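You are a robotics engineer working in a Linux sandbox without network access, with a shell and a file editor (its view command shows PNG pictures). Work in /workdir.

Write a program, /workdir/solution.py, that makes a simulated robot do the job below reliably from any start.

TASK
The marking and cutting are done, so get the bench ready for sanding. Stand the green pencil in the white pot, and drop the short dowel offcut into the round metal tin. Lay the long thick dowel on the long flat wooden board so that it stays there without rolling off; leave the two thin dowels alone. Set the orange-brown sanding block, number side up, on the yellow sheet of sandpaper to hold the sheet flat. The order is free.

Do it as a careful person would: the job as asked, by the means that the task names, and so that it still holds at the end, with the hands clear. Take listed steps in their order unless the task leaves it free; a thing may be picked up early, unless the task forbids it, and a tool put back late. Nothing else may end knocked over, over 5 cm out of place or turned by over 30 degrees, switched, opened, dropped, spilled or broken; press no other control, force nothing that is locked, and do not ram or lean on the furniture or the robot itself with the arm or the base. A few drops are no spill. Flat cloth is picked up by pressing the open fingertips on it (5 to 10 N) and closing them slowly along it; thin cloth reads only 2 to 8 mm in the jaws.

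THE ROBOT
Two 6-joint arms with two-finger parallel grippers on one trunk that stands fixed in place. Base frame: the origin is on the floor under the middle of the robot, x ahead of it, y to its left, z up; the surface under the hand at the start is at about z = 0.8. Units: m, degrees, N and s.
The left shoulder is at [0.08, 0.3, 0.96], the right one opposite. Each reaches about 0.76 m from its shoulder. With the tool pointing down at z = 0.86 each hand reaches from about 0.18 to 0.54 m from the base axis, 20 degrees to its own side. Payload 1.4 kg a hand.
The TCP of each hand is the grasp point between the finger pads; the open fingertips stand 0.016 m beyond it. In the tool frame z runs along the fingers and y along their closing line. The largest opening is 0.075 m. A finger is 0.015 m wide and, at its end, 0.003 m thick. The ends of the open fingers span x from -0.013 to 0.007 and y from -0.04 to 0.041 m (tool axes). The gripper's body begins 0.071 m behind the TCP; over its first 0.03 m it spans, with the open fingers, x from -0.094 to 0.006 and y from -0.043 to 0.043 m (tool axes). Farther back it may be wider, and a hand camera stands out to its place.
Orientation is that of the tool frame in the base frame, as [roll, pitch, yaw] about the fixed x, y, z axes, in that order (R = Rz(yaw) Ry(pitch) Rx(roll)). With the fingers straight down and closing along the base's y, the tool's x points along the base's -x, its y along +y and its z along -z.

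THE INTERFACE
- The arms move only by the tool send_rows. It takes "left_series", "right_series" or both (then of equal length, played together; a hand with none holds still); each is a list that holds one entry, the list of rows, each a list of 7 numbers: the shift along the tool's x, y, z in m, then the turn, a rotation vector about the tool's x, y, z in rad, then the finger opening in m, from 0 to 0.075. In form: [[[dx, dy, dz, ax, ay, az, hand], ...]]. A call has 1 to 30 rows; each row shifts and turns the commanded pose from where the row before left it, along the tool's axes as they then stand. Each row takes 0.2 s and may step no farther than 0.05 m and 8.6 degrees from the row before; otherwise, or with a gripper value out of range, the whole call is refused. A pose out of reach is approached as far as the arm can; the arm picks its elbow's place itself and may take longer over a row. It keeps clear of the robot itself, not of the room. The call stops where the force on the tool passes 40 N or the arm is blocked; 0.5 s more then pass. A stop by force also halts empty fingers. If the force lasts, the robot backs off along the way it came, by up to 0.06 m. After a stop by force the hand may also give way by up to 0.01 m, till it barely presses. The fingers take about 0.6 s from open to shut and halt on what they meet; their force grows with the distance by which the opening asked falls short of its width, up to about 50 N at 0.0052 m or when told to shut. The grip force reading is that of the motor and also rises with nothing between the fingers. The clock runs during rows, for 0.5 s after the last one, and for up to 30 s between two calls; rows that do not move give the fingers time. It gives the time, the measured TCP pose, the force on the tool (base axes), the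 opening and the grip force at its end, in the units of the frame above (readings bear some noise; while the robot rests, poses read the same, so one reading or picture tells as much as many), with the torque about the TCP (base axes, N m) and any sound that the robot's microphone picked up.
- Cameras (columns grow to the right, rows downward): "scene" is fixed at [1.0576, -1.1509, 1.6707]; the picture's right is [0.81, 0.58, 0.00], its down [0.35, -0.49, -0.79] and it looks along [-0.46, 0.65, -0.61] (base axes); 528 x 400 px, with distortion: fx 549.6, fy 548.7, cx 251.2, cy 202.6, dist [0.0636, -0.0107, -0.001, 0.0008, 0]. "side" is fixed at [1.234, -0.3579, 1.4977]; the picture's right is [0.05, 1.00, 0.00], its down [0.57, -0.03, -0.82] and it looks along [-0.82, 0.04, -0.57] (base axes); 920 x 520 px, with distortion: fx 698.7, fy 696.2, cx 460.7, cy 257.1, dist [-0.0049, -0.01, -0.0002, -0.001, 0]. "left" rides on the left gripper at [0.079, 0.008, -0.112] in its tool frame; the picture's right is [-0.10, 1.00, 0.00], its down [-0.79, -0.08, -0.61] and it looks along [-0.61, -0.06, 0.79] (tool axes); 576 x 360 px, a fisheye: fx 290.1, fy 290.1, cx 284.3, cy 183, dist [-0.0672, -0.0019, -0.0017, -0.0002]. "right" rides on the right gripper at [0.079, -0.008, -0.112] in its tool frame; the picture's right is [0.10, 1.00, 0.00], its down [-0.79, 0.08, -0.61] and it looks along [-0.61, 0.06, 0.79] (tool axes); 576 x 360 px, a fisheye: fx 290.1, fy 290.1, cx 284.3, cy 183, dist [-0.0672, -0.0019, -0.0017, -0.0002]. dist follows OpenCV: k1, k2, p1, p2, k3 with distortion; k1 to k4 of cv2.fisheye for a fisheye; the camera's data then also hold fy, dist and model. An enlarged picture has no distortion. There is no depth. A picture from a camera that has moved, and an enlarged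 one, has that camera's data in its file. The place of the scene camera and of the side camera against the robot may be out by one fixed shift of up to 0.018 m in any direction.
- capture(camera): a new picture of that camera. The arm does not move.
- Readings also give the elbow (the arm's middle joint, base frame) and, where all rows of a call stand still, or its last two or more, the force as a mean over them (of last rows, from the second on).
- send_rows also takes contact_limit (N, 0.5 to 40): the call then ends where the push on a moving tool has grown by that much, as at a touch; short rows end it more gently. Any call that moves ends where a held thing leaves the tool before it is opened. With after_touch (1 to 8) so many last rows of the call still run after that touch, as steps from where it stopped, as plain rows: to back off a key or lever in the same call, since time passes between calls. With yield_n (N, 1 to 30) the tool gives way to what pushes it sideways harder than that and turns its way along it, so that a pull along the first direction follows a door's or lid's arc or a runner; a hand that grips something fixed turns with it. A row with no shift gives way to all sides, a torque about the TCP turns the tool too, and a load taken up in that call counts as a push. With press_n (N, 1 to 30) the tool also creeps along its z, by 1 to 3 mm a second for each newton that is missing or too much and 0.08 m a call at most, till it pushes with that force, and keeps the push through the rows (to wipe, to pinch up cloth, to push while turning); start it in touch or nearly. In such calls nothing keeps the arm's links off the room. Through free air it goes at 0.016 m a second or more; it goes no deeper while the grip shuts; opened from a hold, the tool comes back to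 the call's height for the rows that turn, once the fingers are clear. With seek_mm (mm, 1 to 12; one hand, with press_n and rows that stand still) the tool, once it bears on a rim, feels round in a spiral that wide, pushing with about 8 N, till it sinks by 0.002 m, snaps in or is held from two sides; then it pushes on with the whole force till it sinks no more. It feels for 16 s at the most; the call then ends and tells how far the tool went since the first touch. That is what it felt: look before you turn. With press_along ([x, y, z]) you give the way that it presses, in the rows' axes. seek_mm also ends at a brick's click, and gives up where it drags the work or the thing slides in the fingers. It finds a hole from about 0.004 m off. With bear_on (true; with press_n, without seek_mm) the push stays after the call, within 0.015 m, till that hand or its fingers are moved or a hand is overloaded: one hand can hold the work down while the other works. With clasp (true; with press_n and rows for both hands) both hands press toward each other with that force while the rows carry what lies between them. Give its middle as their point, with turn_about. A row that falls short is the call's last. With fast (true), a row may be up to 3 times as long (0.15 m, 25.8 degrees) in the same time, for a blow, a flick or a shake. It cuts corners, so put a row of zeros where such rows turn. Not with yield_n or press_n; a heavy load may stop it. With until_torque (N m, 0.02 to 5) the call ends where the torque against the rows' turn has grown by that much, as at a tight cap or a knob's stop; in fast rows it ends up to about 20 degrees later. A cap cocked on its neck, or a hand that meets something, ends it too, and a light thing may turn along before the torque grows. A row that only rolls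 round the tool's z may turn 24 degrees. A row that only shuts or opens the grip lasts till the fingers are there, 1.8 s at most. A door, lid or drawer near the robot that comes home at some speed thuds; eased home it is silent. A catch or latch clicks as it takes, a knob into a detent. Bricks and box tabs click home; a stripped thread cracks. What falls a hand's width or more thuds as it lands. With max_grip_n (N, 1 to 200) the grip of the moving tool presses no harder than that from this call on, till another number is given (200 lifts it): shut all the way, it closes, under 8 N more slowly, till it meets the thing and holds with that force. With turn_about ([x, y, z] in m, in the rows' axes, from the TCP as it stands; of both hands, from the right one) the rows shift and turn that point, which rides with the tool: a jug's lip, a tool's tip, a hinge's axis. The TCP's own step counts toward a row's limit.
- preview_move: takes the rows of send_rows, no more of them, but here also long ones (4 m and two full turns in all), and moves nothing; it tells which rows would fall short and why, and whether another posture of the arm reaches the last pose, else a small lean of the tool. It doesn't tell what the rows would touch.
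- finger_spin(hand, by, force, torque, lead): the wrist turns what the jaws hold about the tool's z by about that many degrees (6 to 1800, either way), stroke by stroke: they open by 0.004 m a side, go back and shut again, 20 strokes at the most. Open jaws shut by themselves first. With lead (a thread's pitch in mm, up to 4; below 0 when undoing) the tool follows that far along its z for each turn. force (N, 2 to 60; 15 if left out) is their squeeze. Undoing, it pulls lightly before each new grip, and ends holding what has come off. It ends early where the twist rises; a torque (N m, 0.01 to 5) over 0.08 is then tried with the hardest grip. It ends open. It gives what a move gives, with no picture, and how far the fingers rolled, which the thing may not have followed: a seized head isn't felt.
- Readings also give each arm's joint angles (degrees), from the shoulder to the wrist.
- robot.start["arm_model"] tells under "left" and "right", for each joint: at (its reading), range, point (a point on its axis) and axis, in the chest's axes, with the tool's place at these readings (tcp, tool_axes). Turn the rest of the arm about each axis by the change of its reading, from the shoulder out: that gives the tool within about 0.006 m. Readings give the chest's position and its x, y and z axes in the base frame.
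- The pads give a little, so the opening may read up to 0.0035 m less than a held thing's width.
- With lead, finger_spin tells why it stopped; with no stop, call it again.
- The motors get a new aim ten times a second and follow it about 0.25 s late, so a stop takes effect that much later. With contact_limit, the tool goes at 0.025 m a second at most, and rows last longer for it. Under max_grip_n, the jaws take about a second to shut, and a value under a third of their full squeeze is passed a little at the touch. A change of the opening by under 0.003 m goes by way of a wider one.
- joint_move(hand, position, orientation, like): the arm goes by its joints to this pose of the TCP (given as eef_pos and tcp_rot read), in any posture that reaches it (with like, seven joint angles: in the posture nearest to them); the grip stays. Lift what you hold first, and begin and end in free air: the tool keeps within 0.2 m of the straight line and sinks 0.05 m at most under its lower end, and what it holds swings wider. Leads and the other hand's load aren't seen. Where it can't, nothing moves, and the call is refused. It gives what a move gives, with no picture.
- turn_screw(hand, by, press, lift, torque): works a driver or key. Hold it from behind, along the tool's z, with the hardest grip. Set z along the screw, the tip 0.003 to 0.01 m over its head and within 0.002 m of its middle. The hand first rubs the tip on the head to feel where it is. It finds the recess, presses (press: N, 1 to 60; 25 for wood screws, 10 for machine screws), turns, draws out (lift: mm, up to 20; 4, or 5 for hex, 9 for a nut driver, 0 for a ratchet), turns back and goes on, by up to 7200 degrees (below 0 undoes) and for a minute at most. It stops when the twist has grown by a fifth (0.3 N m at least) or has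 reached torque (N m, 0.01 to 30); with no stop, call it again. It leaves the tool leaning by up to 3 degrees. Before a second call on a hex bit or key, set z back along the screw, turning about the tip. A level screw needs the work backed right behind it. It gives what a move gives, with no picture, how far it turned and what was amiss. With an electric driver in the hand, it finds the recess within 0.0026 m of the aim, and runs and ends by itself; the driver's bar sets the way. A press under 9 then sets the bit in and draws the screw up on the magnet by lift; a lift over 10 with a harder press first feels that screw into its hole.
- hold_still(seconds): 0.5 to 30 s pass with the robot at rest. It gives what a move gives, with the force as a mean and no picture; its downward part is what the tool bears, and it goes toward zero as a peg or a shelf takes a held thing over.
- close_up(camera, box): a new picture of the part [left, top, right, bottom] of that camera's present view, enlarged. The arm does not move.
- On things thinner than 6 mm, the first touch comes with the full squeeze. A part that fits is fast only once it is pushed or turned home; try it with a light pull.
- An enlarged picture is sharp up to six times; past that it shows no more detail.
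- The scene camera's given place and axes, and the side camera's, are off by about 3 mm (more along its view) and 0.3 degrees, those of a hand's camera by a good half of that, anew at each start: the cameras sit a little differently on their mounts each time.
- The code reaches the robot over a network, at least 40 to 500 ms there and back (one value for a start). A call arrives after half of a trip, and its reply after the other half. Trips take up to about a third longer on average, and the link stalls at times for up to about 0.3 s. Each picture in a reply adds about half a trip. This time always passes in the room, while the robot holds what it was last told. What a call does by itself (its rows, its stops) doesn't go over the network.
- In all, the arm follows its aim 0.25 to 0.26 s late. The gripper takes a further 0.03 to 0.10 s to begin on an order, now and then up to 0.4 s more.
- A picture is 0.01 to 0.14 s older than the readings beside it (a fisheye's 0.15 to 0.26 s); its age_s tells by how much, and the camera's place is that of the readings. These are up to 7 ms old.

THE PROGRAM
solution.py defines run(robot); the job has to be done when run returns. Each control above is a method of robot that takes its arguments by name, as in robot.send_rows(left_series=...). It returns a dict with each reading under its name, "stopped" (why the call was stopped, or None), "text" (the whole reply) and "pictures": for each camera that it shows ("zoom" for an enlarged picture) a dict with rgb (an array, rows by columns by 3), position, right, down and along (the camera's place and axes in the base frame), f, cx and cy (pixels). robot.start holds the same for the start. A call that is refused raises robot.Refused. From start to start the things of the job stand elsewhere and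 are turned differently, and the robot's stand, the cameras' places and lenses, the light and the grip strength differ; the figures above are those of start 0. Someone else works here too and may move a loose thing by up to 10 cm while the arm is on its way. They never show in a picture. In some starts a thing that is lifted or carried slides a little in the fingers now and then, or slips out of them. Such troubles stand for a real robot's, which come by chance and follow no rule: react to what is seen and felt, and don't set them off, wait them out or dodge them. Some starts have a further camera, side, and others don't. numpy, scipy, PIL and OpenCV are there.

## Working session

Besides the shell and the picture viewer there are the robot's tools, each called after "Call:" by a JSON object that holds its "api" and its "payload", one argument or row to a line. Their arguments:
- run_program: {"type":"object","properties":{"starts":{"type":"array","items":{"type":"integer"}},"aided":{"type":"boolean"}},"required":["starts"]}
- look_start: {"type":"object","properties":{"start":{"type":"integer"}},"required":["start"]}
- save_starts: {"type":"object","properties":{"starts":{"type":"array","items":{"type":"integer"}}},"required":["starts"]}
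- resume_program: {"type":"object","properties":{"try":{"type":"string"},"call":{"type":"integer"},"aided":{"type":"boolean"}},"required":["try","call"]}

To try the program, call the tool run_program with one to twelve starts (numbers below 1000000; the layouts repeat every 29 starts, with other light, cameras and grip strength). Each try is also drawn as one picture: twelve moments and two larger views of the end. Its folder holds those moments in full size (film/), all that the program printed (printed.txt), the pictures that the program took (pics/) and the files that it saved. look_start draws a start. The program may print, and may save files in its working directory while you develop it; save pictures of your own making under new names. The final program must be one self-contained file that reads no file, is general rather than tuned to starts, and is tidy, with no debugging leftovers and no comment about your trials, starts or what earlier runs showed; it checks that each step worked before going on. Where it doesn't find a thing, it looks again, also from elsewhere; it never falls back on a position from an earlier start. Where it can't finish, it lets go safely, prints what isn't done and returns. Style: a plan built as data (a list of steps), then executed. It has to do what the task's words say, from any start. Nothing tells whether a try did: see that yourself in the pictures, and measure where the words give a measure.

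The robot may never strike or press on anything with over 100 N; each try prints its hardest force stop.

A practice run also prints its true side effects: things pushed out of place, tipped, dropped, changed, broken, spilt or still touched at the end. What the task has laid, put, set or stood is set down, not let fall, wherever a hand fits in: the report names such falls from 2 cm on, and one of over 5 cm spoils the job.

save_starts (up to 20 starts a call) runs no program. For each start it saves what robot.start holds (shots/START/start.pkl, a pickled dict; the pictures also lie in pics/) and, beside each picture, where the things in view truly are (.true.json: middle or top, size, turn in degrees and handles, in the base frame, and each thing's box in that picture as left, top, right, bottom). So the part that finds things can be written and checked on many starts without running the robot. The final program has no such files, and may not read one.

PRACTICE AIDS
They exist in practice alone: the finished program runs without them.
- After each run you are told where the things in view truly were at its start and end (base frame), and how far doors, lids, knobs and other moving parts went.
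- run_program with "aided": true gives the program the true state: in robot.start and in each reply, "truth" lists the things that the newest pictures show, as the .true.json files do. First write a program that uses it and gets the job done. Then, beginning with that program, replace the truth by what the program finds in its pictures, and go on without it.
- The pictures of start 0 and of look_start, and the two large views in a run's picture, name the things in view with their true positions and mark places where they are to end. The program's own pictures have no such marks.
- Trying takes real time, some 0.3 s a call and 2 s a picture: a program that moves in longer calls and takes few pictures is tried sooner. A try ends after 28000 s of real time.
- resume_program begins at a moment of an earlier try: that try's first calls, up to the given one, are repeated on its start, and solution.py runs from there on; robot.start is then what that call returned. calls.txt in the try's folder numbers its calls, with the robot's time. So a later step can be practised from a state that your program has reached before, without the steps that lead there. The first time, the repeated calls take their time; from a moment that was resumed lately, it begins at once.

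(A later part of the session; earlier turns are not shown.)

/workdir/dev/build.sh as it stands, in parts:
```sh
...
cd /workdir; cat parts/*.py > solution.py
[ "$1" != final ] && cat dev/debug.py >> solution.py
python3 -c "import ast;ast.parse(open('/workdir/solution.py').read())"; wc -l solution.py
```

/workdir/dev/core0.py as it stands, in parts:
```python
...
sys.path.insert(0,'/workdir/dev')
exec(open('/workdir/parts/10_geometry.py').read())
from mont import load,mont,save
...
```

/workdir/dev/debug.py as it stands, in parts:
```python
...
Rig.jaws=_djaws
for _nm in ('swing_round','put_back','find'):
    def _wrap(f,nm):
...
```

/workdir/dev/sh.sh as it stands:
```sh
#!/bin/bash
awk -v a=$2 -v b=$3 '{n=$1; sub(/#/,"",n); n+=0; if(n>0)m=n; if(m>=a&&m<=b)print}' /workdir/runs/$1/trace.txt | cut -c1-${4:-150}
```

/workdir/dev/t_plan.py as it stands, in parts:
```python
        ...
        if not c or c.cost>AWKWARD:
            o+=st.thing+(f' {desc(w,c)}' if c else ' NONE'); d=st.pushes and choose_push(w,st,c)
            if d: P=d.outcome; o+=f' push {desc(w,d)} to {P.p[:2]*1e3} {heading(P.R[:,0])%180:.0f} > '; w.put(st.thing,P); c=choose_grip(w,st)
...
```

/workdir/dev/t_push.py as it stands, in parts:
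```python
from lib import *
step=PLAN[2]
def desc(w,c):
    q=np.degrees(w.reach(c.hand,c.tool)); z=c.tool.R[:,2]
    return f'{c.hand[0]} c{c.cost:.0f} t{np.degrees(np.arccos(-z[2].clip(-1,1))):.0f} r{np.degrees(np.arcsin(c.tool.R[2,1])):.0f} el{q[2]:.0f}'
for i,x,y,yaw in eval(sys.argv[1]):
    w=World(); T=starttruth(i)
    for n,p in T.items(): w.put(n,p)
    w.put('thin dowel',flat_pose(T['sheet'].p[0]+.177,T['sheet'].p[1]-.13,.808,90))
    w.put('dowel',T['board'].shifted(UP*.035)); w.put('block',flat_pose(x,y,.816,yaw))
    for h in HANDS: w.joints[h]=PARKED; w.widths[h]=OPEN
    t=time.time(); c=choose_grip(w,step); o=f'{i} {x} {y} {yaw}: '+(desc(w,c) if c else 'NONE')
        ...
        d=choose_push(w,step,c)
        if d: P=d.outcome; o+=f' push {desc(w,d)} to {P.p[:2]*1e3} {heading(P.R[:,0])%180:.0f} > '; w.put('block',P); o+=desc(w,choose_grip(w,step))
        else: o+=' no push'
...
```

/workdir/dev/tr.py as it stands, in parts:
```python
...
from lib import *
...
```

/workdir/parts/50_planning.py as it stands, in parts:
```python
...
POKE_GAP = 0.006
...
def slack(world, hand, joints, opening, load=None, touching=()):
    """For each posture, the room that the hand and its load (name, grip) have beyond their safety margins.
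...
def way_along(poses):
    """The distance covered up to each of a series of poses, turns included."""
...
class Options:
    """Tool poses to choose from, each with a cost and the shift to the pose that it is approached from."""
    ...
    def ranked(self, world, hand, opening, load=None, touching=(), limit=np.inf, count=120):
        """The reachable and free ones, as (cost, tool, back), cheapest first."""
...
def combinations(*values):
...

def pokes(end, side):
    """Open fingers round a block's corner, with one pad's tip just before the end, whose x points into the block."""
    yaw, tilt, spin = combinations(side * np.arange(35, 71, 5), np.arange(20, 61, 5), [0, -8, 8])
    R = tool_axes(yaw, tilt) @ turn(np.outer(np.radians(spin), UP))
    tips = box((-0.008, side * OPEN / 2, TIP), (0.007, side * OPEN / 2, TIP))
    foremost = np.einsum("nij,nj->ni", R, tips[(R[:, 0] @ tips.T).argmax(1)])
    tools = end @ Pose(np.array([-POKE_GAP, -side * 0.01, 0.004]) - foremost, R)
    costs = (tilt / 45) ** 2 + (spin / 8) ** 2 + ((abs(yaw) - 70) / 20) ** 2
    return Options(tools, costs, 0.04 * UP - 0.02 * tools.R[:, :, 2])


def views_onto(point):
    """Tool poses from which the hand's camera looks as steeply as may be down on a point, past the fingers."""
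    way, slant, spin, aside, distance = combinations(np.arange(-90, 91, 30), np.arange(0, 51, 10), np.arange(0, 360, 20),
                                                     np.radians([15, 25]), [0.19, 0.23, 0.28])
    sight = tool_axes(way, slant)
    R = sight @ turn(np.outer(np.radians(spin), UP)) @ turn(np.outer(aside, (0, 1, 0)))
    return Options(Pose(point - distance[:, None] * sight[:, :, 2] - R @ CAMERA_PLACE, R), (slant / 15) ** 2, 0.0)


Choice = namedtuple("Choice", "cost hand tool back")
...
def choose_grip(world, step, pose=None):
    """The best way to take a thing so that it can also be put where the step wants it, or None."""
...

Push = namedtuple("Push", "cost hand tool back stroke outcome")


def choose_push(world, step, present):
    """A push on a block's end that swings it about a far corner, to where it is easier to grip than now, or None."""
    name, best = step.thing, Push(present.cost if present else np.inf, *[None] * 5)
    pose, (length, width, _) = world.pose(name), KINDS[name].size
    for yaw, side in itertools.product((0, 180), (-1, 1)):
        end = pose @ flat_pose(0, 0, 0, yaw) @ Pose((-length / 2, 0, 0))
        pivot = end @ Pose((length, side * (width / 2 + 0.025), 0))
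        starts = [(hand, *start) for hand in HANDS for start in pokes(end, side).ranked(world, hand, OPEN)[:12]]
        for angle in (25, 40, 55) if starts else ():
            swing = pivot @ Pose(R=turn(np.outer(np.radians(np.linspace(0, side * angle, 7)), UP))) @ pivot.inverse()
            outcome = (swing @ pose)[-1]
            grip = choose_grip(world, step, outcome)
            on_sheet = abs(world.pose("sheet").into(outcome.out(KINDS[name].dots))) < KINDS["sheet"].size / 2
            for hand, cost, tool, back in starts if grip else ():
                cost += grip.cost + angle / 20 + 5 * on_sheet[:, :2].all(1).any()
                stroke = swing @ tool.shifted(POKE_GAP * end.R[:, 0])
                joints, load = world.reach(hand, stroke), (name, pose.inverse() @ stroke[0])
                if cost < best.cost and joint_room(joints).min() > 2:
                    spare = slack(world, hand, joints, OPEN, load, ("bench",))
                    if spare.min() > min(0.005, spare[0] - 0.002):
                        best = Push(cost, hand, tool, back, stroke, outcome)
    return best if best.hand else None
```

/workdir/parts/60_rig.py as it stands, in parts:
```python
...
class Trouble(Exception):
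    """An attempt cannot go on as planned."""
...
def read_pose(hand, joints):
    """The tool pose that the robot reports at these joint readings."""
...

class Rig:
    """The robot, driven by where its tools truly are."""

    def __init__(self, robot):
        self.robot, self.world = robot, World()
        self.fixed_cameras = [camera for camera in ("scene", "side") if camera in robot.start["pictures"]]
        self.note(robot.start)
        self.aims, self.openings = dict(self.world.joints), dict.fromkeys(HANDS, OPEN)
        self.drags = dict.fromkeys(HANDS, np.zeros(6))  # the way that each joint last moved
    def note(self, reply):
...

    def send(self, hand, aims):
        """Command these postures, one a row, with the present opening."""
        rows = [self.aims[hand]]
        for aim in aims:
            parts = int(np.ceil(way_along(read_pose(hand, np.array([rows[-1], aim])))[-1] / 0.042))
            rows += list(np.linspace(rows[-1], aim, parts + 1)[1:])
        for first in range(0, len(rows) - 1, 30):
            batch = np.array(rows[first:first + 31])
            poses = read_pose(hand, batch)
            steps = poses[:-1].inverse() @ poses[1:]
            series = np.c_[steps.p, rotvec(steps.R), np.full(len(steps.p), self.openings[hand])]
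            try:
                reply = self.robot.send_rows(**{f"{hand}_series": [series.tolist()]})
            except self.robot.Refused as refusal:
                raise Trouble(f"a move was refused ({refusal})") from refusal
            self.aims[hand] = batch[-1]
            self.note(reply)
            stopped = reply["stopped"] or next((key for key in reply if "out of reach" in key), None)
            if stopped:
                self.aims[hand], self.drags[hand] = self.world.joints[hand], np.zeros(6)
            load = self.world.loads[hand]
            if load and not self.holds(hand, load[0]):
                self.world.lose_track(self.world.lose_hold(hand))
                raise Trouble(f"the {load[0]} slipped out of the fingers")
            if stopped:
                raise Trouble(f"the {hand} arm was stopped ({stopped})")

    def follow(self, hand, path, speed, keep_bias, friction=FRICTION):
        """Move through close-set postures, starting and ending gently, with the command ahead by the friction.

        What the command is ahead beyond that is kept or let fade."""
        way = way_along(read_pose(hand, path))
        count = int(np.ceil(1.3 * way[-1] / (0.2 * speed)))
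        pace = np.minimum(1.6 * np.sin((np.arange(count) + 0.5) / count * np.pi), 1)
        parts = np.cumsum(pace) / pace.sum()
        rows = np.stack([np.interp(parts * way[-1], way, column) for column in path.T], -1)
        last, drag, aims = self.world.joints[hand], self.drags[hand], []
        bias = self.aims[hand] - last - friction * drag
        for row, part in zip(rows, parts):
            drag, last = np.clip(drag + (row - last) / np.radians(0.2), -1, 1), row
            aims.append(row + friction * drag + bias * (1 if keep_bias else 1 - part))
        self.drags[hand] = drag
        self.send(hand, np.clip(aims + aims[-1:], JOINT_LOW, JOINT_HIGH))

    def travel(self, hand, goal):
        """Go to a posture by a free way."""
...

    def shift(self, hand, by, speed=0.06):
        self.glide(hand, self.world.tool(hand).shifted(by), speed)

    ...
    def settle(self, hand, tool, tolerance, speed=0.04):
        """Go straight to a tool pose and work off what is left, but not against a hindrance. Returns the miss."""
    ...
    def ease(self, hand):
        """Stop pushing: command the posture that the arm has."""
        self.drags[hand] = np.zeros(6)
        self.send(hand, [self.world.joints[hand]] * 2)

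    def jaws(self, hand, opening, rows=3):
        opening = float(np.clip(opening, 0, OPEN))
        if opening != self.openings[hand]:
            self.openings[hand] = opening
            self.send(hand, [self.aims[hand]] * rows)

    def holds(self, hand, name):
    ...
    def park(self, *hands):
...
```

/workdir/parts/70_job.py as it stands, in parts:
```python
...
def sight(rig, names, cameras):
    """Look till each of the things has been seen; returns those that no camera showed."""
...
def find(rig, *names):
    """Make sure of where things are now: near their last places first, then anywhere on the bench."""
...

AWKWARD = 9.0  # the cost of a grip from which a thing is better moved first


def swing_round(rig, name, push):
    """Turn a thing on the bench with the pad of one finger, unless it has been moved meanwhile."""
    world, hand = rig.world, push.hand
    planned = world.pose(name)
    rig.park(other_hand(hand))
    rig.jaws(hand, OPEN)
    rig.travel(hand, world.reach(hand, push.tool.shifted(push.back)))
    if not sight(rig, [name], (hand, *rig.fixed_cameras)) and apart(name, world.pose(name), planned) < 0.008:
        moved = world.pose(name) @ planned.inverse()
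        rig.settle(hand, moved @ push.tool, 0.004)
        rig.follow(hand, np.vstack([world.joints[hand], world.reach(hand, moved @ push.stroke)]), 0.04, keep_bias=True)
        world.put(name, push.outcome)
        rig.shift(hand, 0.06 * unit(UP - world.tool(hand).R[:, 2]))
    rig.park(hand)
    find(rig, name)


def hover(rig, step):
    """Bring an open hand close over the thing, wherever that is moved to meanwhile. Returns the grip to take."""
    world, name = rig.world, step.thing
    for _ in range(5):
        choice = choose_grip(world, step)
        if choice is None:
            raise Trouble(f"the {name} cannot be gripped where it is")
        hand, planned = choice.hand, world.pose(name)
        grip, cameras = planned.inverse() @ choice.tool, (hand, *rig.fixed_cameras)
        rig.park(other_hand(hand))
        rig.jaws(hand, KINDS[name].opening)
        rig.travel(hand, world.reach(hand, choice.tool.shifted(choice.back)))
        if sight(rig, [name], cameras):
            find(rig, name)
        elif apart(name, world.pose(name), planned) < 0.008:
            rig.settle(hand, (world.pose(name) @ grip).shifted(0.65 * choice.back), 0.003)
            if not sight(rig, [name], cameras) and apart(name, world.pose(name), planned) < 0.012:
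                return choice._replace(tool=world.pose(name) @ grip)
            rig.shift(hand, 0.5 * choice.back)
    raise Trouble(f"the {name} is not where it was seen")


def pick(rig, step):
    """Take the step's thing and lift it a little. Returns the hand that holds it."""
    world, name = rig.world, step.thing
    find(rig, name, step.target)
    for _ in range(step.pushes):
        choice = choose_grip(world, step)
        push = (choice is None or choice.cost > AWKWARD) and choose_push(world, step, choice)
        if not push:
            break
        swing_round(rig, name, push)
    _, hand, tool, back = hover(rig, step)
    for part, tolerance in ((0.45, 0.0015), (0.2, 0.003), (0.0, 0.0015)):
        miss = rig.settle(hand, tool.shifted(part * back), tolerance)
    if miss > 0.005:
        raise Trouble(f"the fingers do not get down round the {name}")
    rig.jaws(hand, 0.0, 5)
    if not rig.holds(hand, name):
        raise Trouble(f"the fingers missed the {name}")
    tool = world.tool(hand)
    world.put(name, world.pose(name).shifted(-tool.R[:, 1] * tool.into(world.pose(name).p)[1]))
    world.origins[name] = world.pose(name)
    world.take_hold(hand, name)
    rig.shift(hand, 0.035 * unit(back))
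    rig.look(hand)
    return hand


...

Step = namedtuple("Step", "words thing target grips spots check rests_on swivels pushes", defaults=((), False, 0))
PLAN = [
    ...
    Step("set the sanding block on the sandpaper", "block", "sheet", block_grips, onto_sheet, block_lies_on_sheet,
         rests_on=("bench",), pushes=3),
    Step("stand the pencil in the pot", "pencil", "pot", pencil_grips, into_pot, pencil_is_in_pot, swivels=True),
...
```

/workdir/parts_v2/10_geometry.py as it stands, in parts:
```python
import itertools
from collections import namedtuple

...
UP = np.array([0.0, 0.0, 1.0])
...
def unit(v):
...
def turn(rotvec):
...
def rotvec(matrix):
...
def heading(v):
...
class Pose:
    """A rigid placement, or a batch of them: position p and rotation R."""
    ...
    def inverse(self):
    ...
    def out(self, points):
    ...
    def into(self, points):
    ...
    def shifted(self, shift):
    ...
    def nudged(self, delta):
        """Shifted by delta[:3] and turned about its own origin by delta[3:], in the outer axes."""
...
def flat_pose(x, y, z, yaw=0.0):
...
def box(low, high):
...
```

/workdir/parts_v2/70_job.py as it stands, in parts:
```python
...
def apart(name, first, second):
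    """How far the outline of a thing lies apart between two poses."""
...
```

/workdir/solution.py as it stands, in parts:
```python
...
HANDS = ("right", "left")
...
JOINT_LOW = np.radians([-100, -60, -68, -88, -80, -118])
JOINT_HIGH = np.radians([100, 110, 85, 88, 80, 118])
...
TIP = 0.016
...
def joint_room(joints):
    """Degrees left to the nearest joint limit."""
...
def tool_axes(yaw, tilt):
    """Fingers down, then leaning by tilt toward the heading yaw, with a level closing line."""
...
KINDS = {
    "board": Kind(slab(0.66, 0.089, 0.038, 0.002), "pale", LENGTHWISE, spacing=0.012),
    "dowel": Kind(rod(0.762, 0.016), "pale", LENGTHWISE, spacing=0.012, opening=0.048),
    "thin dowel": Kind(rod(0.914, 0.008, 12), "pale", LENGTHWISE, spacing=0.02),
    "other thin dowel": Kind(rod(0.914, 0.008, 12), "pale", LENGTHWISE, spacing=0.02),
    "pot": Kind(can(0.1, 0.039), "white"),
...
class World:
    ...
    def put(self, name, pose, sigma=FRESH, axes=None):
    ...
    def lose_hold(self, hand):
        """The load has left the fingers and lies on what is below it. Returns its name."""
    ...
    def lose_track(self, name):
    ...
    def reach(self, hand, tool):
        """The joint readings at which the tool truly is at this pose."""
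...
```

Call:
{"api": "run_program", "payload": {
  "starts": [151],
  "aided": true
}}

```text
start 151: the program ran to its end; ended at 262 s after 112 calls; force stops 0; side effects: none; picture: runs/014_start151/film.png
truly, at the start (base frame, m): pencil middle [0.57, -0.41, 0.804], turned 90.0 degrees; pen pot middle [0.638, -0.644, 0.85], turned 31.0 degrees; dowel end middle [0.643, -0.517, 0.815], turned 57.0 degrees; scrap tin middle [0.657, -0.343, 0.835], turned 28.0 degrees; thick four-spot dowel middle [0.495, -0.283, 0.816], turned 92.0 degrees; backer board top top [0.381, -0.382, 0.838], turned 93.0 degrees; coarse sanding block middle [0.694, 0.007, 0.816], turned 89.0 degrees; sandpaper sheet middle [0.62, -0.16, 0.8], its own corners [[0.699, -0.204, 0.8], [0.679, -0.091, 0.8], [0.541, -0.115, 0.8], [0.561, -0.229, 0.8]], 100% lying open; tape measure middle [0.39, 0.27, 0.833], turned 110.0 degrees; sander switch middle [0.501, 0.457, 0.887], slid to 0.0 (shut 0.0, open 0.016); palm sander middle [0.465, 0.474, 0.867], turned 164.0 degrees; battery pack middle [0.389, 0.518, 0.885], turned 162.0 degrees; backer board middle [0.381, -0.382, 0.819], turned 93.0 degrees; fine sanding block middle [0.75, 0.28, 0.816], turned 82.0 degrees; cordless drill middle [0.449, -0.908, 0.936], turned -62.0 degrees; battery pack middle [0.448, -0.906, 0.823], turned -62.0 degrees
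truly, at the end (base frame, m): pencil middle [0.57, -0.41, 0.804], turned 90.0 degrees; pen pot middle [0.638, -0.644, 0.85], turned 31.0 degrees; dowel end middle [0.643, -0.517, 0.815], turned 57.0 degrees; scrap tin middle [0.657, -0.343, 0.835], turned 28.0 degrees; thick four-spot dowel middle [0.382, -0.381, 0.854], turned 93.0 degrees; backer board top top [0.381, -0.382, 0.838], turned 93.0 degrees; coarse sanding block middle [0.626, -0.16, 0.816], turned 38.0 degrees; sandpaper sheet middle [0.619, -0.158, 0.8], its own corners [[0.696, -0.206, 0.8], [0.681, -0.092, 0.8], [0.542, -0.11, 0.8], [0.558, -0.224, 0.8]], 100% lying open; tape measure middle [0.39, 0.27, 0.833], turned 110.0 degrees; backer board middle [0.381, -0.382, 0.819], turned 93.0 degrees; battery pack middle [0.389, 0.518, 0.885], turned 162.0 degrees; sander switch middle [0.501, 0.457, 0.887], slid to 0.0 (shut 0.0, open 0.016); palm sander middle [0.465, 0.474, 0.867], turned 164.0 degrees
truly, parts that move: sander switch slides from 0 (shut) to 16 (open) mm: 0 at the start, 0 to 0 on the way, 0 at the end; drill direction switch slides from -6 (shut) to 6 (open) mm: 6 at the start, 6 to 6 on the way, 6 at the end
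50 swing_round ['block']
#59 JUMP scene block 76 
59 swing_round ['block']
#66 JUMP scene block 34 
The bench is ready for sanding.
```

```bash
cd /workdir/dev; export OPENBLAS_NUM_THREADS=1; python tr.py 014_start151 block | cut -c1-130; ./sh.sh 014_start151 48 100 150
```

```text
#54-55 t132 send block by [-2. 12.  0.] yaw 89.0>83.0 z0.816 | in right [-46.3 -32.6  72.3] w75
#62-63 t162 send block by [-1. 20.  0.] yaw 83.0>72.0 z0.816 | in right [-38.7  -5.7  64.3] w75
#74-75 t191 send block by [-1.  2.  2.] yaw 72.0>72.0 z0.818 | in right [-18.6  -0.9  51. ] w66
#75-76 t193 send block by [-12.  -9.  12.] yaw 72.0>72.0 z0.83 | in right [-19.4   2.1  55.4] w64
#76-78 t199 send block by [ -64. -188.   11.] yaw 72.0>40.0 z0.841 | in right [-21.8   2.   51.2] w64
#78-82 t204 send block by [ 2. -4. -4.] yaw 40.0>39.0 z0.837 | in right [-22.5   2.1  51.7] w64
#82-83 t205 send block by [ 6.  0. -3.] yaw 39.0>40.0 z0.834 | in right [-21.6   2.3  51.7] w64
#83-84 t208 send block by [  2.   0. -12.] yaw 40.0>40.0 z0.822 | in right [-22.2   2.3  51.3] w64
#86-88 t214 send block by [ 0.  0. -7.] yaw 40.0>38.0 z0.816 | in right [-17.7   1.5  55. ] w70
#48 find ['dowel', 'board']
#49 t110 scene 0.8s 989-99999-9 moved [] pencil[ 0.1  5.8 -0. ]
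#49 check dowel_lies_on_board True in 4 calls
#49 find ['block', 'sheet']
#50 t110 scene 1.0s 989-99999-9 moved [] pencil[ 0.2  5.7 -0. ]
50 swing_round ['block']
#51 jaws 75 -> 75.0 grip 0.0 moved [-0.8  0.3  1.2]
#52 travel right to [634.1 -49.2 877. ] err [ 0.   0.2 -0.8]
#53 t121 right 0.7s --6---99--- moved [] pencil[ 0.4  5.5 -0. ]
#54 settle x1 to [645.3 -39.  824.1] err [-0.9 -1.6  1.2] first [-0.9 -1.6  1.2] lead [ 0.1  3.  -5.1] F [-1.3 -1.3  1.6]
#58 travel right to [ 318.4 -297.4 1058.8] err [ 0.6 -0.6  2.1]
#58 find ['block']
#59 JUMP scene block 76 
#59 t144 scene 0.7s 989-99999-9 moved ['block'] pencil[ 0.2  5.8 -0. ]
59 swing_round ['block']
#60 travel right to [629.3 -22.6 877. ] err [-3.4 -1.6  0.1]
#61 t151 right 0.7s --6---99--- moved [] pencil[ 0.5  5.5 -0. ]
#62 settle x1 to [642.8 -15.8 824.1] err [-1.2  1.2 -0.9] first [-1.2  1.2 -0.9] lead [ 3.4  1.6 -4.1] F [-6.5 -3.9  1.5]
#65 travel right to [ 318.5 -297.8 1058.9] err [0.5 0.4 2.2]
#65 find ['block']
#66 JUMP scene block 34 
#66 t170 scene 0.7s 989-99999-9 moved ['block'] pencil[ 0.2  5.4 -0. ]
#67 travel right to [657.9 -31.4 890.8] err [-2.1 -0.5  2.5]
#68 t178 right 0.5s --7---7---- moved [] pencil[ 0.2  5.4 -0. ]
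#70 settle x2 to [662.5 -24.1 869. ] err [1.6 1.5 1. ] first [-2.1 -0.1 -2.3] lead [ 1.   0.6 -6.6] F [-7.8 -3.4  0.1]
#71 t182 right 0.6s --7---9---- moved ['block'] pencil[ 0.4  5.7 -0. ]
#72 settle x1 to [666.4 -20.2 856.6] err [ 0.2 -0.3 -0.6] first [ 0.2 -0.3 -0.6] lead [ 0.2  1.2 -6. ] F [-1.7 -1.2  0.6]
#73 settle x1 to [669.5 -14.9 841. ] err [ 0.3 -0.2  0.3] first [ 0.3 -0.2  0.3] lead [ 0.3  1.2 -6.1] F [-3.6 -1.6  0.7]
#74 settle x1 to [672.  -10.6 828.5] err [-0.6  0.3  0.3] first [-0.6  0.3  0.3] lead [ 0.1  0.3 -7.1] F [5.6 1.  1. ]
#75 jaws 0 -> 65.5 grip 53.9 moved [1.1 1.3 3.3]
#77 t193 right 0.2s --6---5---- moved [] pencil[ 0.5  5.9 -0. ] block[ 3.5 -4.5  1.4] | block in hand [-21.6   0.7  51.9] ax 53 w 64.3
#78 travel right to [ 576.2 -192.7  858.4] err [-4.8  1.3 -4.2]
#79 t199 right 0.3s --5--439--- moved [] pencil[ 0.3  5.9 -0. ] | block in hand [-21.6   0.7  51.9] ax 53 w 64.3
#80 t199 scene 0.5s 989-99799-9 moved [] pencil[ 0.3  5.9 -0. ] | block in hand [-20.4   1.8  52.4] ax 53 w 64.3
#81 t199 side 0.5s 999-99699-9 moved [] pencil[ 0.2  5.8 -0. ] | block in hand [-20.3   1.9  52.3] ax 53 w 64.3
#82 settle x1 to [ 577.4 -195.1  855.8] err [-4.  -0.6 -4. ] first [-4.  -0.6 -4. ] lead [ 8.9 -2.   4.2] F [-4.   0.5  0.8]
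#83 settle x1 to [ 577.4 -195.1  845.8] err [ 2.2 -0.7  2.4] first [ 2.2 -0.7  2.4] lead [ 5.  -1.6  0.1] F [ 2.  -0.1  0.7]
#86 lower x5 err [5.4 0.7 3.6]
#87 t210 right 0.5s --0--248--- moved [] pencil[ 0.3  5.3 -0. ] | block in hand [-20.3   1.9  52.3] ax 53 w 64.3
#88 jaws 70 -> 70.3 grip 0.0 moved [-1.2 -0.3 -1.3]
#89 jaws 80 -> 75.0 grip 0.0 moved [-0.1  0.3 -0.1]
#91 t219 right 0.3s --7--767--- moved [] pencil[ 0.2  5.9 -0. ]
#92 travel right to [ 319.3 -299.3 1059.2] err [-1.7  0.9 -0.7]
#93 find ['block', 'sheet']
#94 t227 scene 1.0s 989-99499-9 moved ['sheet'] pencil[ 0.3  5.8 -0. ]
#95 t227 side 0.9s 999-99699-9 moved [] pencil[ 0.2  5.7 -0. ]
#96 find ['block', 'sheet']
#97 t233 scene 0.9s 989-99499-9 moved [] pencil[ 0.2  5.7 -0. ]
#98 t233 side 0.9s 999-99699-9 moved [] pencil[ 0.2  5.7 -0. ]
#99 t233 scene 0.8s 989-99499-9 moved [] pencil[ 0.2  5.6 -0. ]
#100 t233 side 0.9s 999-99699-9 moved [] pencil[ 0.2  5.6 -0.1]
#100 patch block 300
#100 check block_lies_on_sheet True in 8 calls
```

```bash
cd /workdir && python - <<'E'
s=open('parts/50_planning.py').read()
a=s.index("def pokes("); b=s.index("def views_onto(")
s=s[:a]+'''def pokes(face):
    """Tool poses with the shut fingertips just before a point on an upright face; its frame's x points inward."""
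    yaw, tilt, spin = combinations(np.arange(-70, 71, 10), np.arange(25, 61, 5), [0, -45, 45, -90, 90])
    R = tool_axes(yaw, tilt) @ turn(np.outer(np.radians(spin), UP))
    tips = box((-0.008, -0.003, TIP), (0.007, 0.003, TIP))
    foremost = np.einsum("nij,nj->ni", R, tips[(R[:, 0] @ tips.T).argmax(1)])
    tools = face @ Pose((-POKE_GAP, 0, 0) - foremost, R)
    return Options(tools, (tilt / 45) ** 2 + (spin / 90) ** 2, 0.04 * UP - 0.01 * face.R[:, 0] - 0.02 * tools.R[:, :, 2])


'''+s[b:]
a=s.index("Push = namedtuple(")
s=s[:a]+'''Clasp = namedtuple("Clasp", "cost faces pokes motion")


def choose_clasp(world, step, present):
    """How to slide a block between both hands' fingertips to where it is easier to grip than now, or None."""
    name, best = step.thing, Clasp(present.cost if present else np.inf, None, None, None)
    pose, half = world.pose(name), KINDS[name].size[0] / 2
    frame = flat_pose(*pose.p, heading(pose.R[:, 0]) % 180)
    faces = {"right": frame @ flat_pose(-half, 0.012, 0.002), "left": frame @ flat_pose(half, 0.012, 0.002, 180)}
    starts = {hand: pokes(faces[hand]).ranked(world, hand, 0.0)[:15] for hand in HANDS}
    for inward, angle in itertools.product((0.0, 0.04, 0.07, 0.1), (0, -15, 15, -30, 30)):
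        parts = np.linspace(0, 1, 20)
        motion = pose.nudged(np.outer(parts, (-inward, 0, 0, 0, 0, np.radians(angle)))) @ pose.inverse()
        outcome = (motion @ pose)[-1]
        grip = choose_grip(world, step, outcome)
        on_sheet = abs(world.pose("sheet").into(outcome.out(KINDS[name].dots))) < KINDS["sheet"].size / 2
        cost = (grip.cost if grip else np.inf) + 10 * inward + abs(angle) / 20 + 5 * on_sheet[:, :2].all(1).any()
        chosen, imagined = {}, copy.copy(world)
        for hand in HANDS if cost < best.cost else ():
            for poke_cost, tool, back in starts[hand]:
                joints = world.reach(hand, motion @ tool)
                spare = slack(imagined, hand, joints[::3], 0.0, (name, pose.inverse() @ tool), ("bench",))
                if joint_room(joints).min() > 2 and spare.min() > np.clip(spare[0] - 0.002, 0, 0.005):
                    chosen[hand] = Choice(poke_cost, hand, tool, back)
                    imagined.joints = {**world.joints, hand: joints[0]}
                    break
        if len(chosen) == len(HANDS):
            best = Clasp(cost, faces, chosen, motion)
    return best if best.pokes else None
'''
open('parts/50_planning.py','w').write(s)
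s=open('parts/10_geometry.py').read()
s=s.replace("import itertools\n","import copy\nimport itertools\n",1); open('parts/10_geometry.py','w').write(s)
s=open('parts/60_rig.py').read()
a=s.index("    def send("); b=s.index("    def follow(")
s=s[:a]+'''    def send(self, aims):
        """Command each named hand's postures, one a row and in step, with the present openings."""
        rows = {hand: np.vstack([self.aims[hand], postures]) for hand, postures in aims.items()}
        steps = np.max([np.diff(way_along(read_pose(hand, rows[hand]))) for hand in rows], axis=0)
        marks = np.r_[0, np.cumsum(np.ceil(steps / 0.042))]
        for first in range(0, int(marks[-1]), 30):
            wanted = np.arange(first, min(first + 30, marks[-1]) + 1)
            self.play({hand: resample(rows[hand], marks, wanted) for hand in rows})

    def play(self, rows):
        """One call of the robot; a stop or a lost load raises Trouble."""
        series = {}
        for hand, postures in rows.items():
            poses = read_pose(hand, postures)
            steps = poses[:-1].inverse() @ poses[1:]
            openings = np.full(len(steps.p), self.openings[hand])
            series[f"{hand}_series"] = [np.c_[steps.p, rotvec(steps.R), openings].tolist()]
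        try:
            reply = self.robot.send_rows(**series)
        except self.robot.Refused as refusal:
            raise Trouble(f"a move was refused ({refusal})") from refusal
        self.note(reply)
        stopped = reply["stopped"] or next((key for key in reply if "out of reach" in key), None)
        for hand, postures in rows.items():
            self.aims[hand] = postures[-1]
            if stopped:
                self.aims[hand], self.drags[hand] = self.world.joints[hand], np.zeros(6)
            load = self.world.loads[hand]
            if load and not self.holds(hand, load[0]):
                self.world.lose_track(self.world.lose_hold(hand))
                raise Trouble(f"the {load[0]} slipped out of the fingers")
        if stopped:
            raise Trouble(stopped)

'''+s[b:]
s=s.replace('''        rows = np.stack([np.interp(parts * way[-1], way, column) for column in path.T], -1)
''','''        rows = resample(path, way, parts * way[-1])
''').replace("self.send(hand, np.clip(aims + aims[-1:], JOINT_LOW, JOINT_HIGH))","self.send({hand: np.clip(aims + aims[-1:], JOINT_LOW, JOINT_HIGH)})").replace("self.send(hand, [self.world.joints[hand]] * 2)","self.send({hand: [self.world.joints[hand]] * 2})").replace("self.send(hand, [self.aims[hand]] * rows)","self.send({hand: [self.aims[hand]] * rows})")
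s=s.replace('''class Rig:''','''def resample(postures, marks, wanted):
    return np.stack([np.interp(wanted, marks, column) for column in postures.T], -1)


class Rig:''')
s=s.replace('''    def shift(self,''','''    def in_step(self, tools):
        """Take both hands through their tool poses together."""
        aims = {hand: self.world.reach(hand, tools[hand]) + self.aims[hand] - self.world.joints[hand] for hand in tools}
        self.send({hand: np.clip(aims[hand], JOINT_LOW, JOINT_HIGH) for hand in aims})

    def shift(self,''')
open('parts/60_rig.py','w').write(s)
s=open('parts/70_job.py').read()
a=s.index("def swing_round("); b=s.index("def hover(")
s=s[:a]+'''def slide(rig, name, clasp):
    """Slide a thing over the bench between both hands' fingertips, unless it has been moved meanwhile."""
    world, planned = rig.world, rig.world.pose(name)
    for hand, poke in clasp.pokes.items():
        rig.jaws(hand, 0.0)
        rig.travel(hand, world.reach(hand, poke.tool.shifted(poke.back)))
    if all(not sight(rig, [name], (hand, *rig.fixed_cameras)) for hand in HANDS) and apart(
            name, world.pose(name), planned) < 0.008:
        moved, strokes = world.pose(name) @ planned.inverse(), {}
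        squeeze = np.r_[np.linspace(0, 1, 8), np.ones(len(clasp.motion.p)), np.linspace(1, 0, 8)] * SQUEEZE
        progress = np.clip(np.arange(len(squeeze)) - 8, 0, len(clasp.motion.p) - 1)
        for hand, poke in clasp.pokes.items():
            rig.settle(hand, moved @ poke.tool, 0.003)
            squeezing = Pose(np.outer(squeeze, clasp.faces[hand].R[:, 0]))
            strokes[hand] = moved @ clasp.motion[progress] @ squeezing @ poke.tool
        rig.in_step(strokes)
        world.put(name, moved @ clasp.motion[-1] @ planned)
        for hand in HANDS:
            rig.shift(hand, 0.06 * unit(UP - world.tool(hand).R[:, 2]))
    rig.park(*HANDS)
    find(rig, name)


'''+s[b:]
s=s.replace('''        push = (choice is None or choice.cost > AWKWARD) and choose_push(world, step, choice)
        if not push:
            break
        swing_round(rig, name, push)
''','''        clasp = (choice is None or choice.cost > AWKWARD) and choose_clasp(world, step, choice)
        if not clasp:
            break
        slide(rig, name, clasp)
''').replace("step.pushes","step.slides").replace("swivels pushes","swivels slides").replace("pushes=3","slides=2")
s=s.replace("AWKWARD = 9.0  # the cost of a grip from which a thing is better moved first\n","AWKWARD = 7.0  # the cost of a grip from which a thing is better moved first\nSQUEEZE = 0.03  # how far the soft arms are sent into a thing to clasp it with a few newtons\n")
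open('parts/70_job.py','w').write(s)
s=open('dev/debug.py').read().replace("'swing_round'","'slide'"); open('dev/debug.py','w').write(s)
for f in ('t_plan','t_push'):
    s=open(f'dev/{f}.py').read()
    s=s.replace("choose_push","choose_clasp").replace("st.pushes","st.slides").replace("P=d.outcome","P=d.motion[-1]@w.pose('block')").replace("{desc(w,d)}","{[desc(w,p) for p in d.pokes.values()]}").replace("o+=desc(w,choose_grip(w,step))","c=choose_grip(w,step); o+=desc(w,c) if c else 'NONE'")
    open(f'dev/{f}.py','w').write(s)
E
cd dev; export OPENBLAS_NUM_THREADS=1; python t_push.py "[(5,.546,.065,108),(6,.694,.007,89),(6,.746,.001,89),(6,.73,.06,89),(6,.70,.09,89),(2,.70,.12,111),(2,.68,.05,111),(18,.69,.07,73),(18,.68,.14,73),(8,.66,.13,102),(25,.66,.04,117),(27,.69,.04,79),(19,.69,.02,56),(19,.7,.08,56),(19,.69,.1,10),(17,.64,.2,48),(22,.62,.26,70)]"; cd ..; dev/build.sh; echo 'PLAN=[PLAN[0],PLAN[2]]; ATTEMPTS=1; ROUNDS=1' >> solution.py
```

```text
5 0.546 0.065 108: l c8 t52 r-5 el-11 push ['r c3 t30 r21 el-38', 'l c3 t25 r-17 el2'] to [546.  65.] 93 > r c3 t48 r-5 el-43 3.1s
6 0.694 0.007 89: NONE no push 0.9s
6 0.746 0.001 89: NONE no push 0.3s
6 0.73 0.06 89: NONE no push 0.5s
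6 0.7 0.09 89: NONE no push 0.8s
2 0.7 0.12 111: l c18 t54 r15 el-58 no push 1.6s
2 0.68 0.05 111: l c18 t54 r15 el-50 push ['r c4 t55 r35 el-55', 'l c3 t30 r-21 el-53'] to [580.  50.] 111 > l c2 t48 r0 el-24 1.6s
18 0.69 0.07 73: NONE no push 1.2s
18 0.68 0.14 73: NONE no push 1.0s
8 0.66 0.13 102: l c12 t53 r10 el-53 push ['r c4 t55 r35 el-44', 'l c3 t35 r-24 el-40'] to [590. 130.] 102 > l c4 t48 r0 el-32 1.6s
25 0.66 0.04 117: l c6 t52 r5 el-55 0.0s
27 0.69 0.04 79: NONE no push 0.9s
19 0.69 0.02 56: r c7 t52 r-5 el-48 0.0s
19 0.7 0.08 56: r c19 t54 r-15 el-57 no push 1.1s
19 0.69 0.1 10: l c4 t48 r0 el-41 0.1s
17 0.64 0.2 48: l c2 t48 r0 el-46 0.1s
22 0.62 0.26 70: l c6 t40 r5 el-50 0.1s
1679 solution.py
```

```bash
cd /workdir; ls; wc -l parts/*; cat dev/build.sh; cat parts/10_geometry.py parts/20_robot.py
```

```text
dev
parts
parts_v1
parts_v2
pics
runs
shots
solution.py
start0
viz
  135 parts/10_geometry.py
   86 parts/20_robot.py
  269 parts/30_vision.py
  322 parts/40_world.py
  300 parts/50_planning.py
  147 parts/60_rig.py
  335 parts/70_job.py
 1594 total
#!/bin/bash
cd /workdir; cat parts/*.py > solution.py
[ "$1" != final ] && cat dev/debug.py >> solution.py
python3 -c "import ast;ast.parse(open('/workdir/solution.py').read())"; wc -l solution.py
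import copy
import itertools
from collections import namedtuple

import cv2
import numpy as np
from scipy.spatial import ConvexHull
from scipy.spatial.transform import Rotation

BENCH_Z = 0.8
UP = np.array([0.0, 0.0, 1.0])


# ---------------------------------------------------------------- geometry

def unit(v):
    return v / (np.linalg.norm(v, axis=-1, keepdims=True) + 1e-12)


def turn(rotvec):
    return Rotation.from_rotvec(rotvec).as_matrix()


def rotvec(matrix):
    return Rotation.from_matrix(matrix).as_rotvec()


def heading(v):
    return np.degrees(np.arctan2(v[1], v[0]))


def toward(degrees):
    return np.array([np.cos(np.radians(degrees)), np.sin(np.radians(degrees)), 0.0])


class Pose:
    """A rigid placement, or a batch of them: position p and rotation R."""

    def __init__(self, p=(0, 0, 0), R=None):
        self.p = np.array(p, float)
        self.R = np.eye(3) if R is None else np.array(R, float)

    def __matmul__(self, other):
        return Pose((self.R @ other.p[..., None])[..., 0] + self.p, self.R @ other.R)

    def __getitem__(self, index):
        return Pose(self.p[index], self.R[index])

    def inverse(self):
        back = self.R.swapaxes(-1, -2)
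        return Pose(-(back @ self.p[..., None])[..., 0], back)

    def out(self, points):
        return points @ self.R.swapaxes(-1, -2) + (self.p if self.p.ndim == 1 else self.p[:, None])

    def into(self, points):
        return (points - self.p) @ self.R

    def shifted(self, shift):
        return Pose(self.p + shift, self.R)

    def nudged(self, delta):
        """Shifted by delta[:3] and turned about its own origin by delta[3:], in the outer axes."""
        return Pose(self.p + delta[..., :3], turn(delta[..., 3:]) @ self.R)

    def minus(self, other):
        """The nudge that takes the other pose to this one."""
        return np.r_[self.p - other.p, rotvec(self.R @ other.R.T)]


def flat_pose(x, y, z, yaw=0.0):
    return Pose((x, y, z), turn(UP * np.radians(yaw)))


class Solid:
    """A convex body: its face planes, and short pieces of its edges for outlines."""

    def __init__(self, corners, spacing=0.006):
        corners = np.array(corners, float)
        hull = ConvexHull(corners)
        self.corners = corners[hull.vertices]
        self.middle = self.corners.mean(0)
        self.radius = np.linalg.norm(self.corners - self.middle, axis=1).max()
        self.planes = np.unique(hull.equations.round(6), axis=0)
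        normals, pieces = hull.equations[:, :3], []
        for face, (triangle, neighbours) in enumerate(zip(hull.simplices, hull.neighbors)):
            for k, other in enumerate(neighbours):
                if other > face and normals[face] @ normals[other] < 0.9999:
                    a, b = corners[np.delete(triangle, k)]
                    n = int(np.ceil(np.linalg.norm(b - a) / spacing))
                    pieces += [(a + (b - a) * (i + 0.5) / n, (b - a) / n, normals[face], normals[other])
                               for i in range(n)]
        self.middles, self.spans, self.left, self.right = np.moveaxis(np.array(pieces), 1, 0)

    def gap(self, points):
        """A lower bound of each point's distance to the body, negative inside."""
        return (points @ self.planes[:, :3].T + self.planes[:, 3]).max(-1)

    def crossing(self, eye, points, margin):
        """Where the lines from the eye (0) through the points (1) enter the body; inf if they miss."""
        rays, entry = points - eye, np.full(len(points), np.inf)
        miss = np.linalg.norm(np.cross(unit(rays), self.middle - eye), axis=1)
        near = miss < self.radius + 2 * margin
        height = self.planes[:, :3] @ eye + self.planes[:, 3] - margin
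        slope = self.planes[:, :3] @ rays[near].T
        at = -height[:, None] / np.where(abs(slope) < 1e-9, 1e-9, slope)
        enter = np.where(slope < 0, at, -np.inf).max(0)
        leave = np.where(slope >= 0, at, np.inf).min(0)
        entry[near] = np.where((enter < leave) & (leave > 0), enter, np.inf)
        return entry


def box(low, high):
    return np.array(list(itertools.product(*zip(low, high))), float)


def slab(length, width, height, chamfer=0.0):
    half = np.array([length, width, height]) / 2
    return np.vstack([box(-h, h) for h in half - chamfer * (1 - np.eye(3))])


def lathe(profile, axis, sides=24):
    """Corners of a round body from (place along the axis, radius) pairs."""
    a = np.linspace(0, 2 * np.pi, sides, endpoint=False)
    rings = [np.c_[np.full(sides, s), r * np.cos(a), r * np.sin(a)] for s, r in profile]
    return np.roll(np.vstack(rings), axis, axis=1)


def rod(length, radius, sides=24):
    return lathe([(-length / 2, radius), (length / 2, radius)], 0, sides)


def can(height, radius, sides=24):
    return lathe([(-height / 2, radius), (height / 2, radius)], 2, sides)


# ---------------------------------------------------------------- the robot's build

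HANDS = ("right", "left")
SHOULDER = {"left": np.array([0.06, 0.3, 0.96]), "right": np.array([0.06, -0.3, 0.96])}
# An arm's zero posture has the upper arm upright and the forearm and tool level; places are from the shoulder.
JOINT_POINTS = np.array([[0, 0, 0], [0.02, 0, 0], [0.02, 0, 0.264], [0.265, 0, 0.324],
                         [0.339, 0, 0.324], [0.339, 0, 0.324]])
JOINT_AXES = np.eye(3)[[2, 1, 1, 1, 2, 0]]
JOINT_LOW = np.radians([-100, -60, -68, -88, -80, -118])
JOINT_HIGH = np.radians([100, 110, 85, 88, 80, 118])
TOOL_AT_ZERO = Pose((0.5053, 0, 0.28), [[0, 0, 1], [0, 1, 0], [-1, 0, 0]])
OPEN = 0.075
TIP = 0.016
CAMERA_PLACE = np.array([0.079, 0, -0.112])


def other_hand(hand):
    return HANDS[hand == HANDS[0]]


def link_poses(joints):
    """How each of the six links has moved from the zero posture."""
    moved, out = Pose(), []
    for k, (point, axis) in enumerate(zip(JOINT_POINTS, JOINT_AXES)):
        R = turn(joints[..., k, None] * axis)
        moved = moved @ Pose(point - R @ point, R)
        out.append(moved)
    return out


def joints_for(tool):
    """Joint angles for tool poses given from the shoulder; out of reach, the elbow comes out straight."""
    wrist = tool.p - tool.R @ (TOOL_AT_ZERO.R.T @ (TOOL_AT_ZERO.p - JOINT_POINTS[5]))
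    swing = np.arctan2(wrist[..., 1], wrist[..., 0])
    R = turn(-swing[..., None] * UP) @ tool.R
    pitch = np.arctan2(-R[..., 2, 2], R[..., 0, 2])
    R = turn(-pitch[..., None] * JOINT_AXES[1]) @ R
    link = JOINT_POINTS[4, 0] - JOINT_POINTS[3, 0]
    ahead = np.hypot(wrist[..., 0], wrist[..., 1]) - JOINT_POINTS[1, 0] - link * np.cos(pitch)
    above = wrist[..., 2] + link * np.sin(pitch)
    forearm = JOINT_POINTS[3] - JOINT_POINTS[2]
    a, b = JOINT_POINTS[2, 2], np.linalg.norm(forearm)
    bend = np.arccos(np.clip((ahead ** 2 + above ** 2 - a * a - b * b) / (2 * a * b), -1, 1))
    lean = np.arctan2(ahead, above) - np.arctan2(b * np.sin(bend), a + b * np.cos(bend))
    elbow = bend - np.arctan2(forearm[0], forearm[2])
    return np.stack([swing, lean, elbow, pitch - lean - elbow, np.arcsin(np.clip(R[..., 1, 2], -1, 1)),
                     np.arctan2(R[..., 2, 1], -R[..., 2, 0])], -1)


def joint_room(joints):
    """Degrees left to the nearest joint limit."""
    return np.degrees(np.minimum(joints - JOINT_LOW, JOINT_HIGH - joints).min(-1))


def tool_axes(yaw, tilt):
    """Fingers down, then leaning by tilt toward the heading yaw, with a level closing line."""
    angles = np.stack(np.broadcast_arrays(yaw, -np.asarray(tilt, float)), -1)
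    return Rotation.from_euler("ZY", angles, degrees=True).as_matrix() @ np.diag([-1.0, 1.0, -1.0])


def bar(a, b, radius):
    a, b = np.array(a, float), np.array(b, float)
    along = Rotation.align_vectors([b - a], [[1, 0, 0]])[0].as_matrix()
    return Pose((a + b) / 2, along).out(rod(np.linalg.norm(b - a), radius, 8))


def finger_part(sections, side):
    """Corners from (z, back edge, thickness) sections; the inner face is at y = 0."""
    return [(x, side * y, z) for z, back, thick in sections for x in (back, 0.007) for y in (0, thick)]


FINGER_SECTIONS = ([(TIP, -0.008, 0.003), (0.008, -0.013, 0.005), (-0.05, -0.045, 0.021)],
                   [(-0.05, -0.045, 0.021), (-0.066, -0.094, 0.023), (-0.08, -0.094, 0.023)])
FINGERS = [(side, Solid(finger_part(sections, side), 0.007)) for side in (-1, 1) for sections in FINGER_SECTIONS]
PALM = [Solid(box((-0.094, -0.044, -0.101), (0.006, 0.044, -0.071)), 0.015),
        Solid(bar((-0.044, 0, -0.1), (-0.044, 0, -0.2), 0.032), 0.02)]
CAMERA_PARTS = [Solid(Pose((0.086, 0, -0.121), turn([0, -0.66, 0])).out(slab(0.024, 0.042, 0.024)), 0.012),
                Solid(bar((-0.02, 0, -0.13), (0.08, 0, -0.122), 0.013), 0.015)]
ARM_LINKS = [(0, Solid(bar((0, 0, -0.07), (0, 0, 0.04), 0.05), 0.04)),
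             (1, Solid(bar((0.02, 0, -0.03), (0.02, 0, 0.3), 0.05), 0.04)),
             (2, Solid(bar((0.0, 0, 0.3), (0.29, 0, 0.324), 0.05), 0.04)),
             (3, Solid(box((0.235, -0.036, 0.29), (0.372, 0.036, 0.422)), 0.03))]
TRUNK = [Solid(box((-0.12, -0.43, 0.8), (0.15, 0.43, 0.895)), 1.0),
         Solid(bar((0, 0, 0.89), (0, 0, 1.8), 0.035), 1.0)]
```

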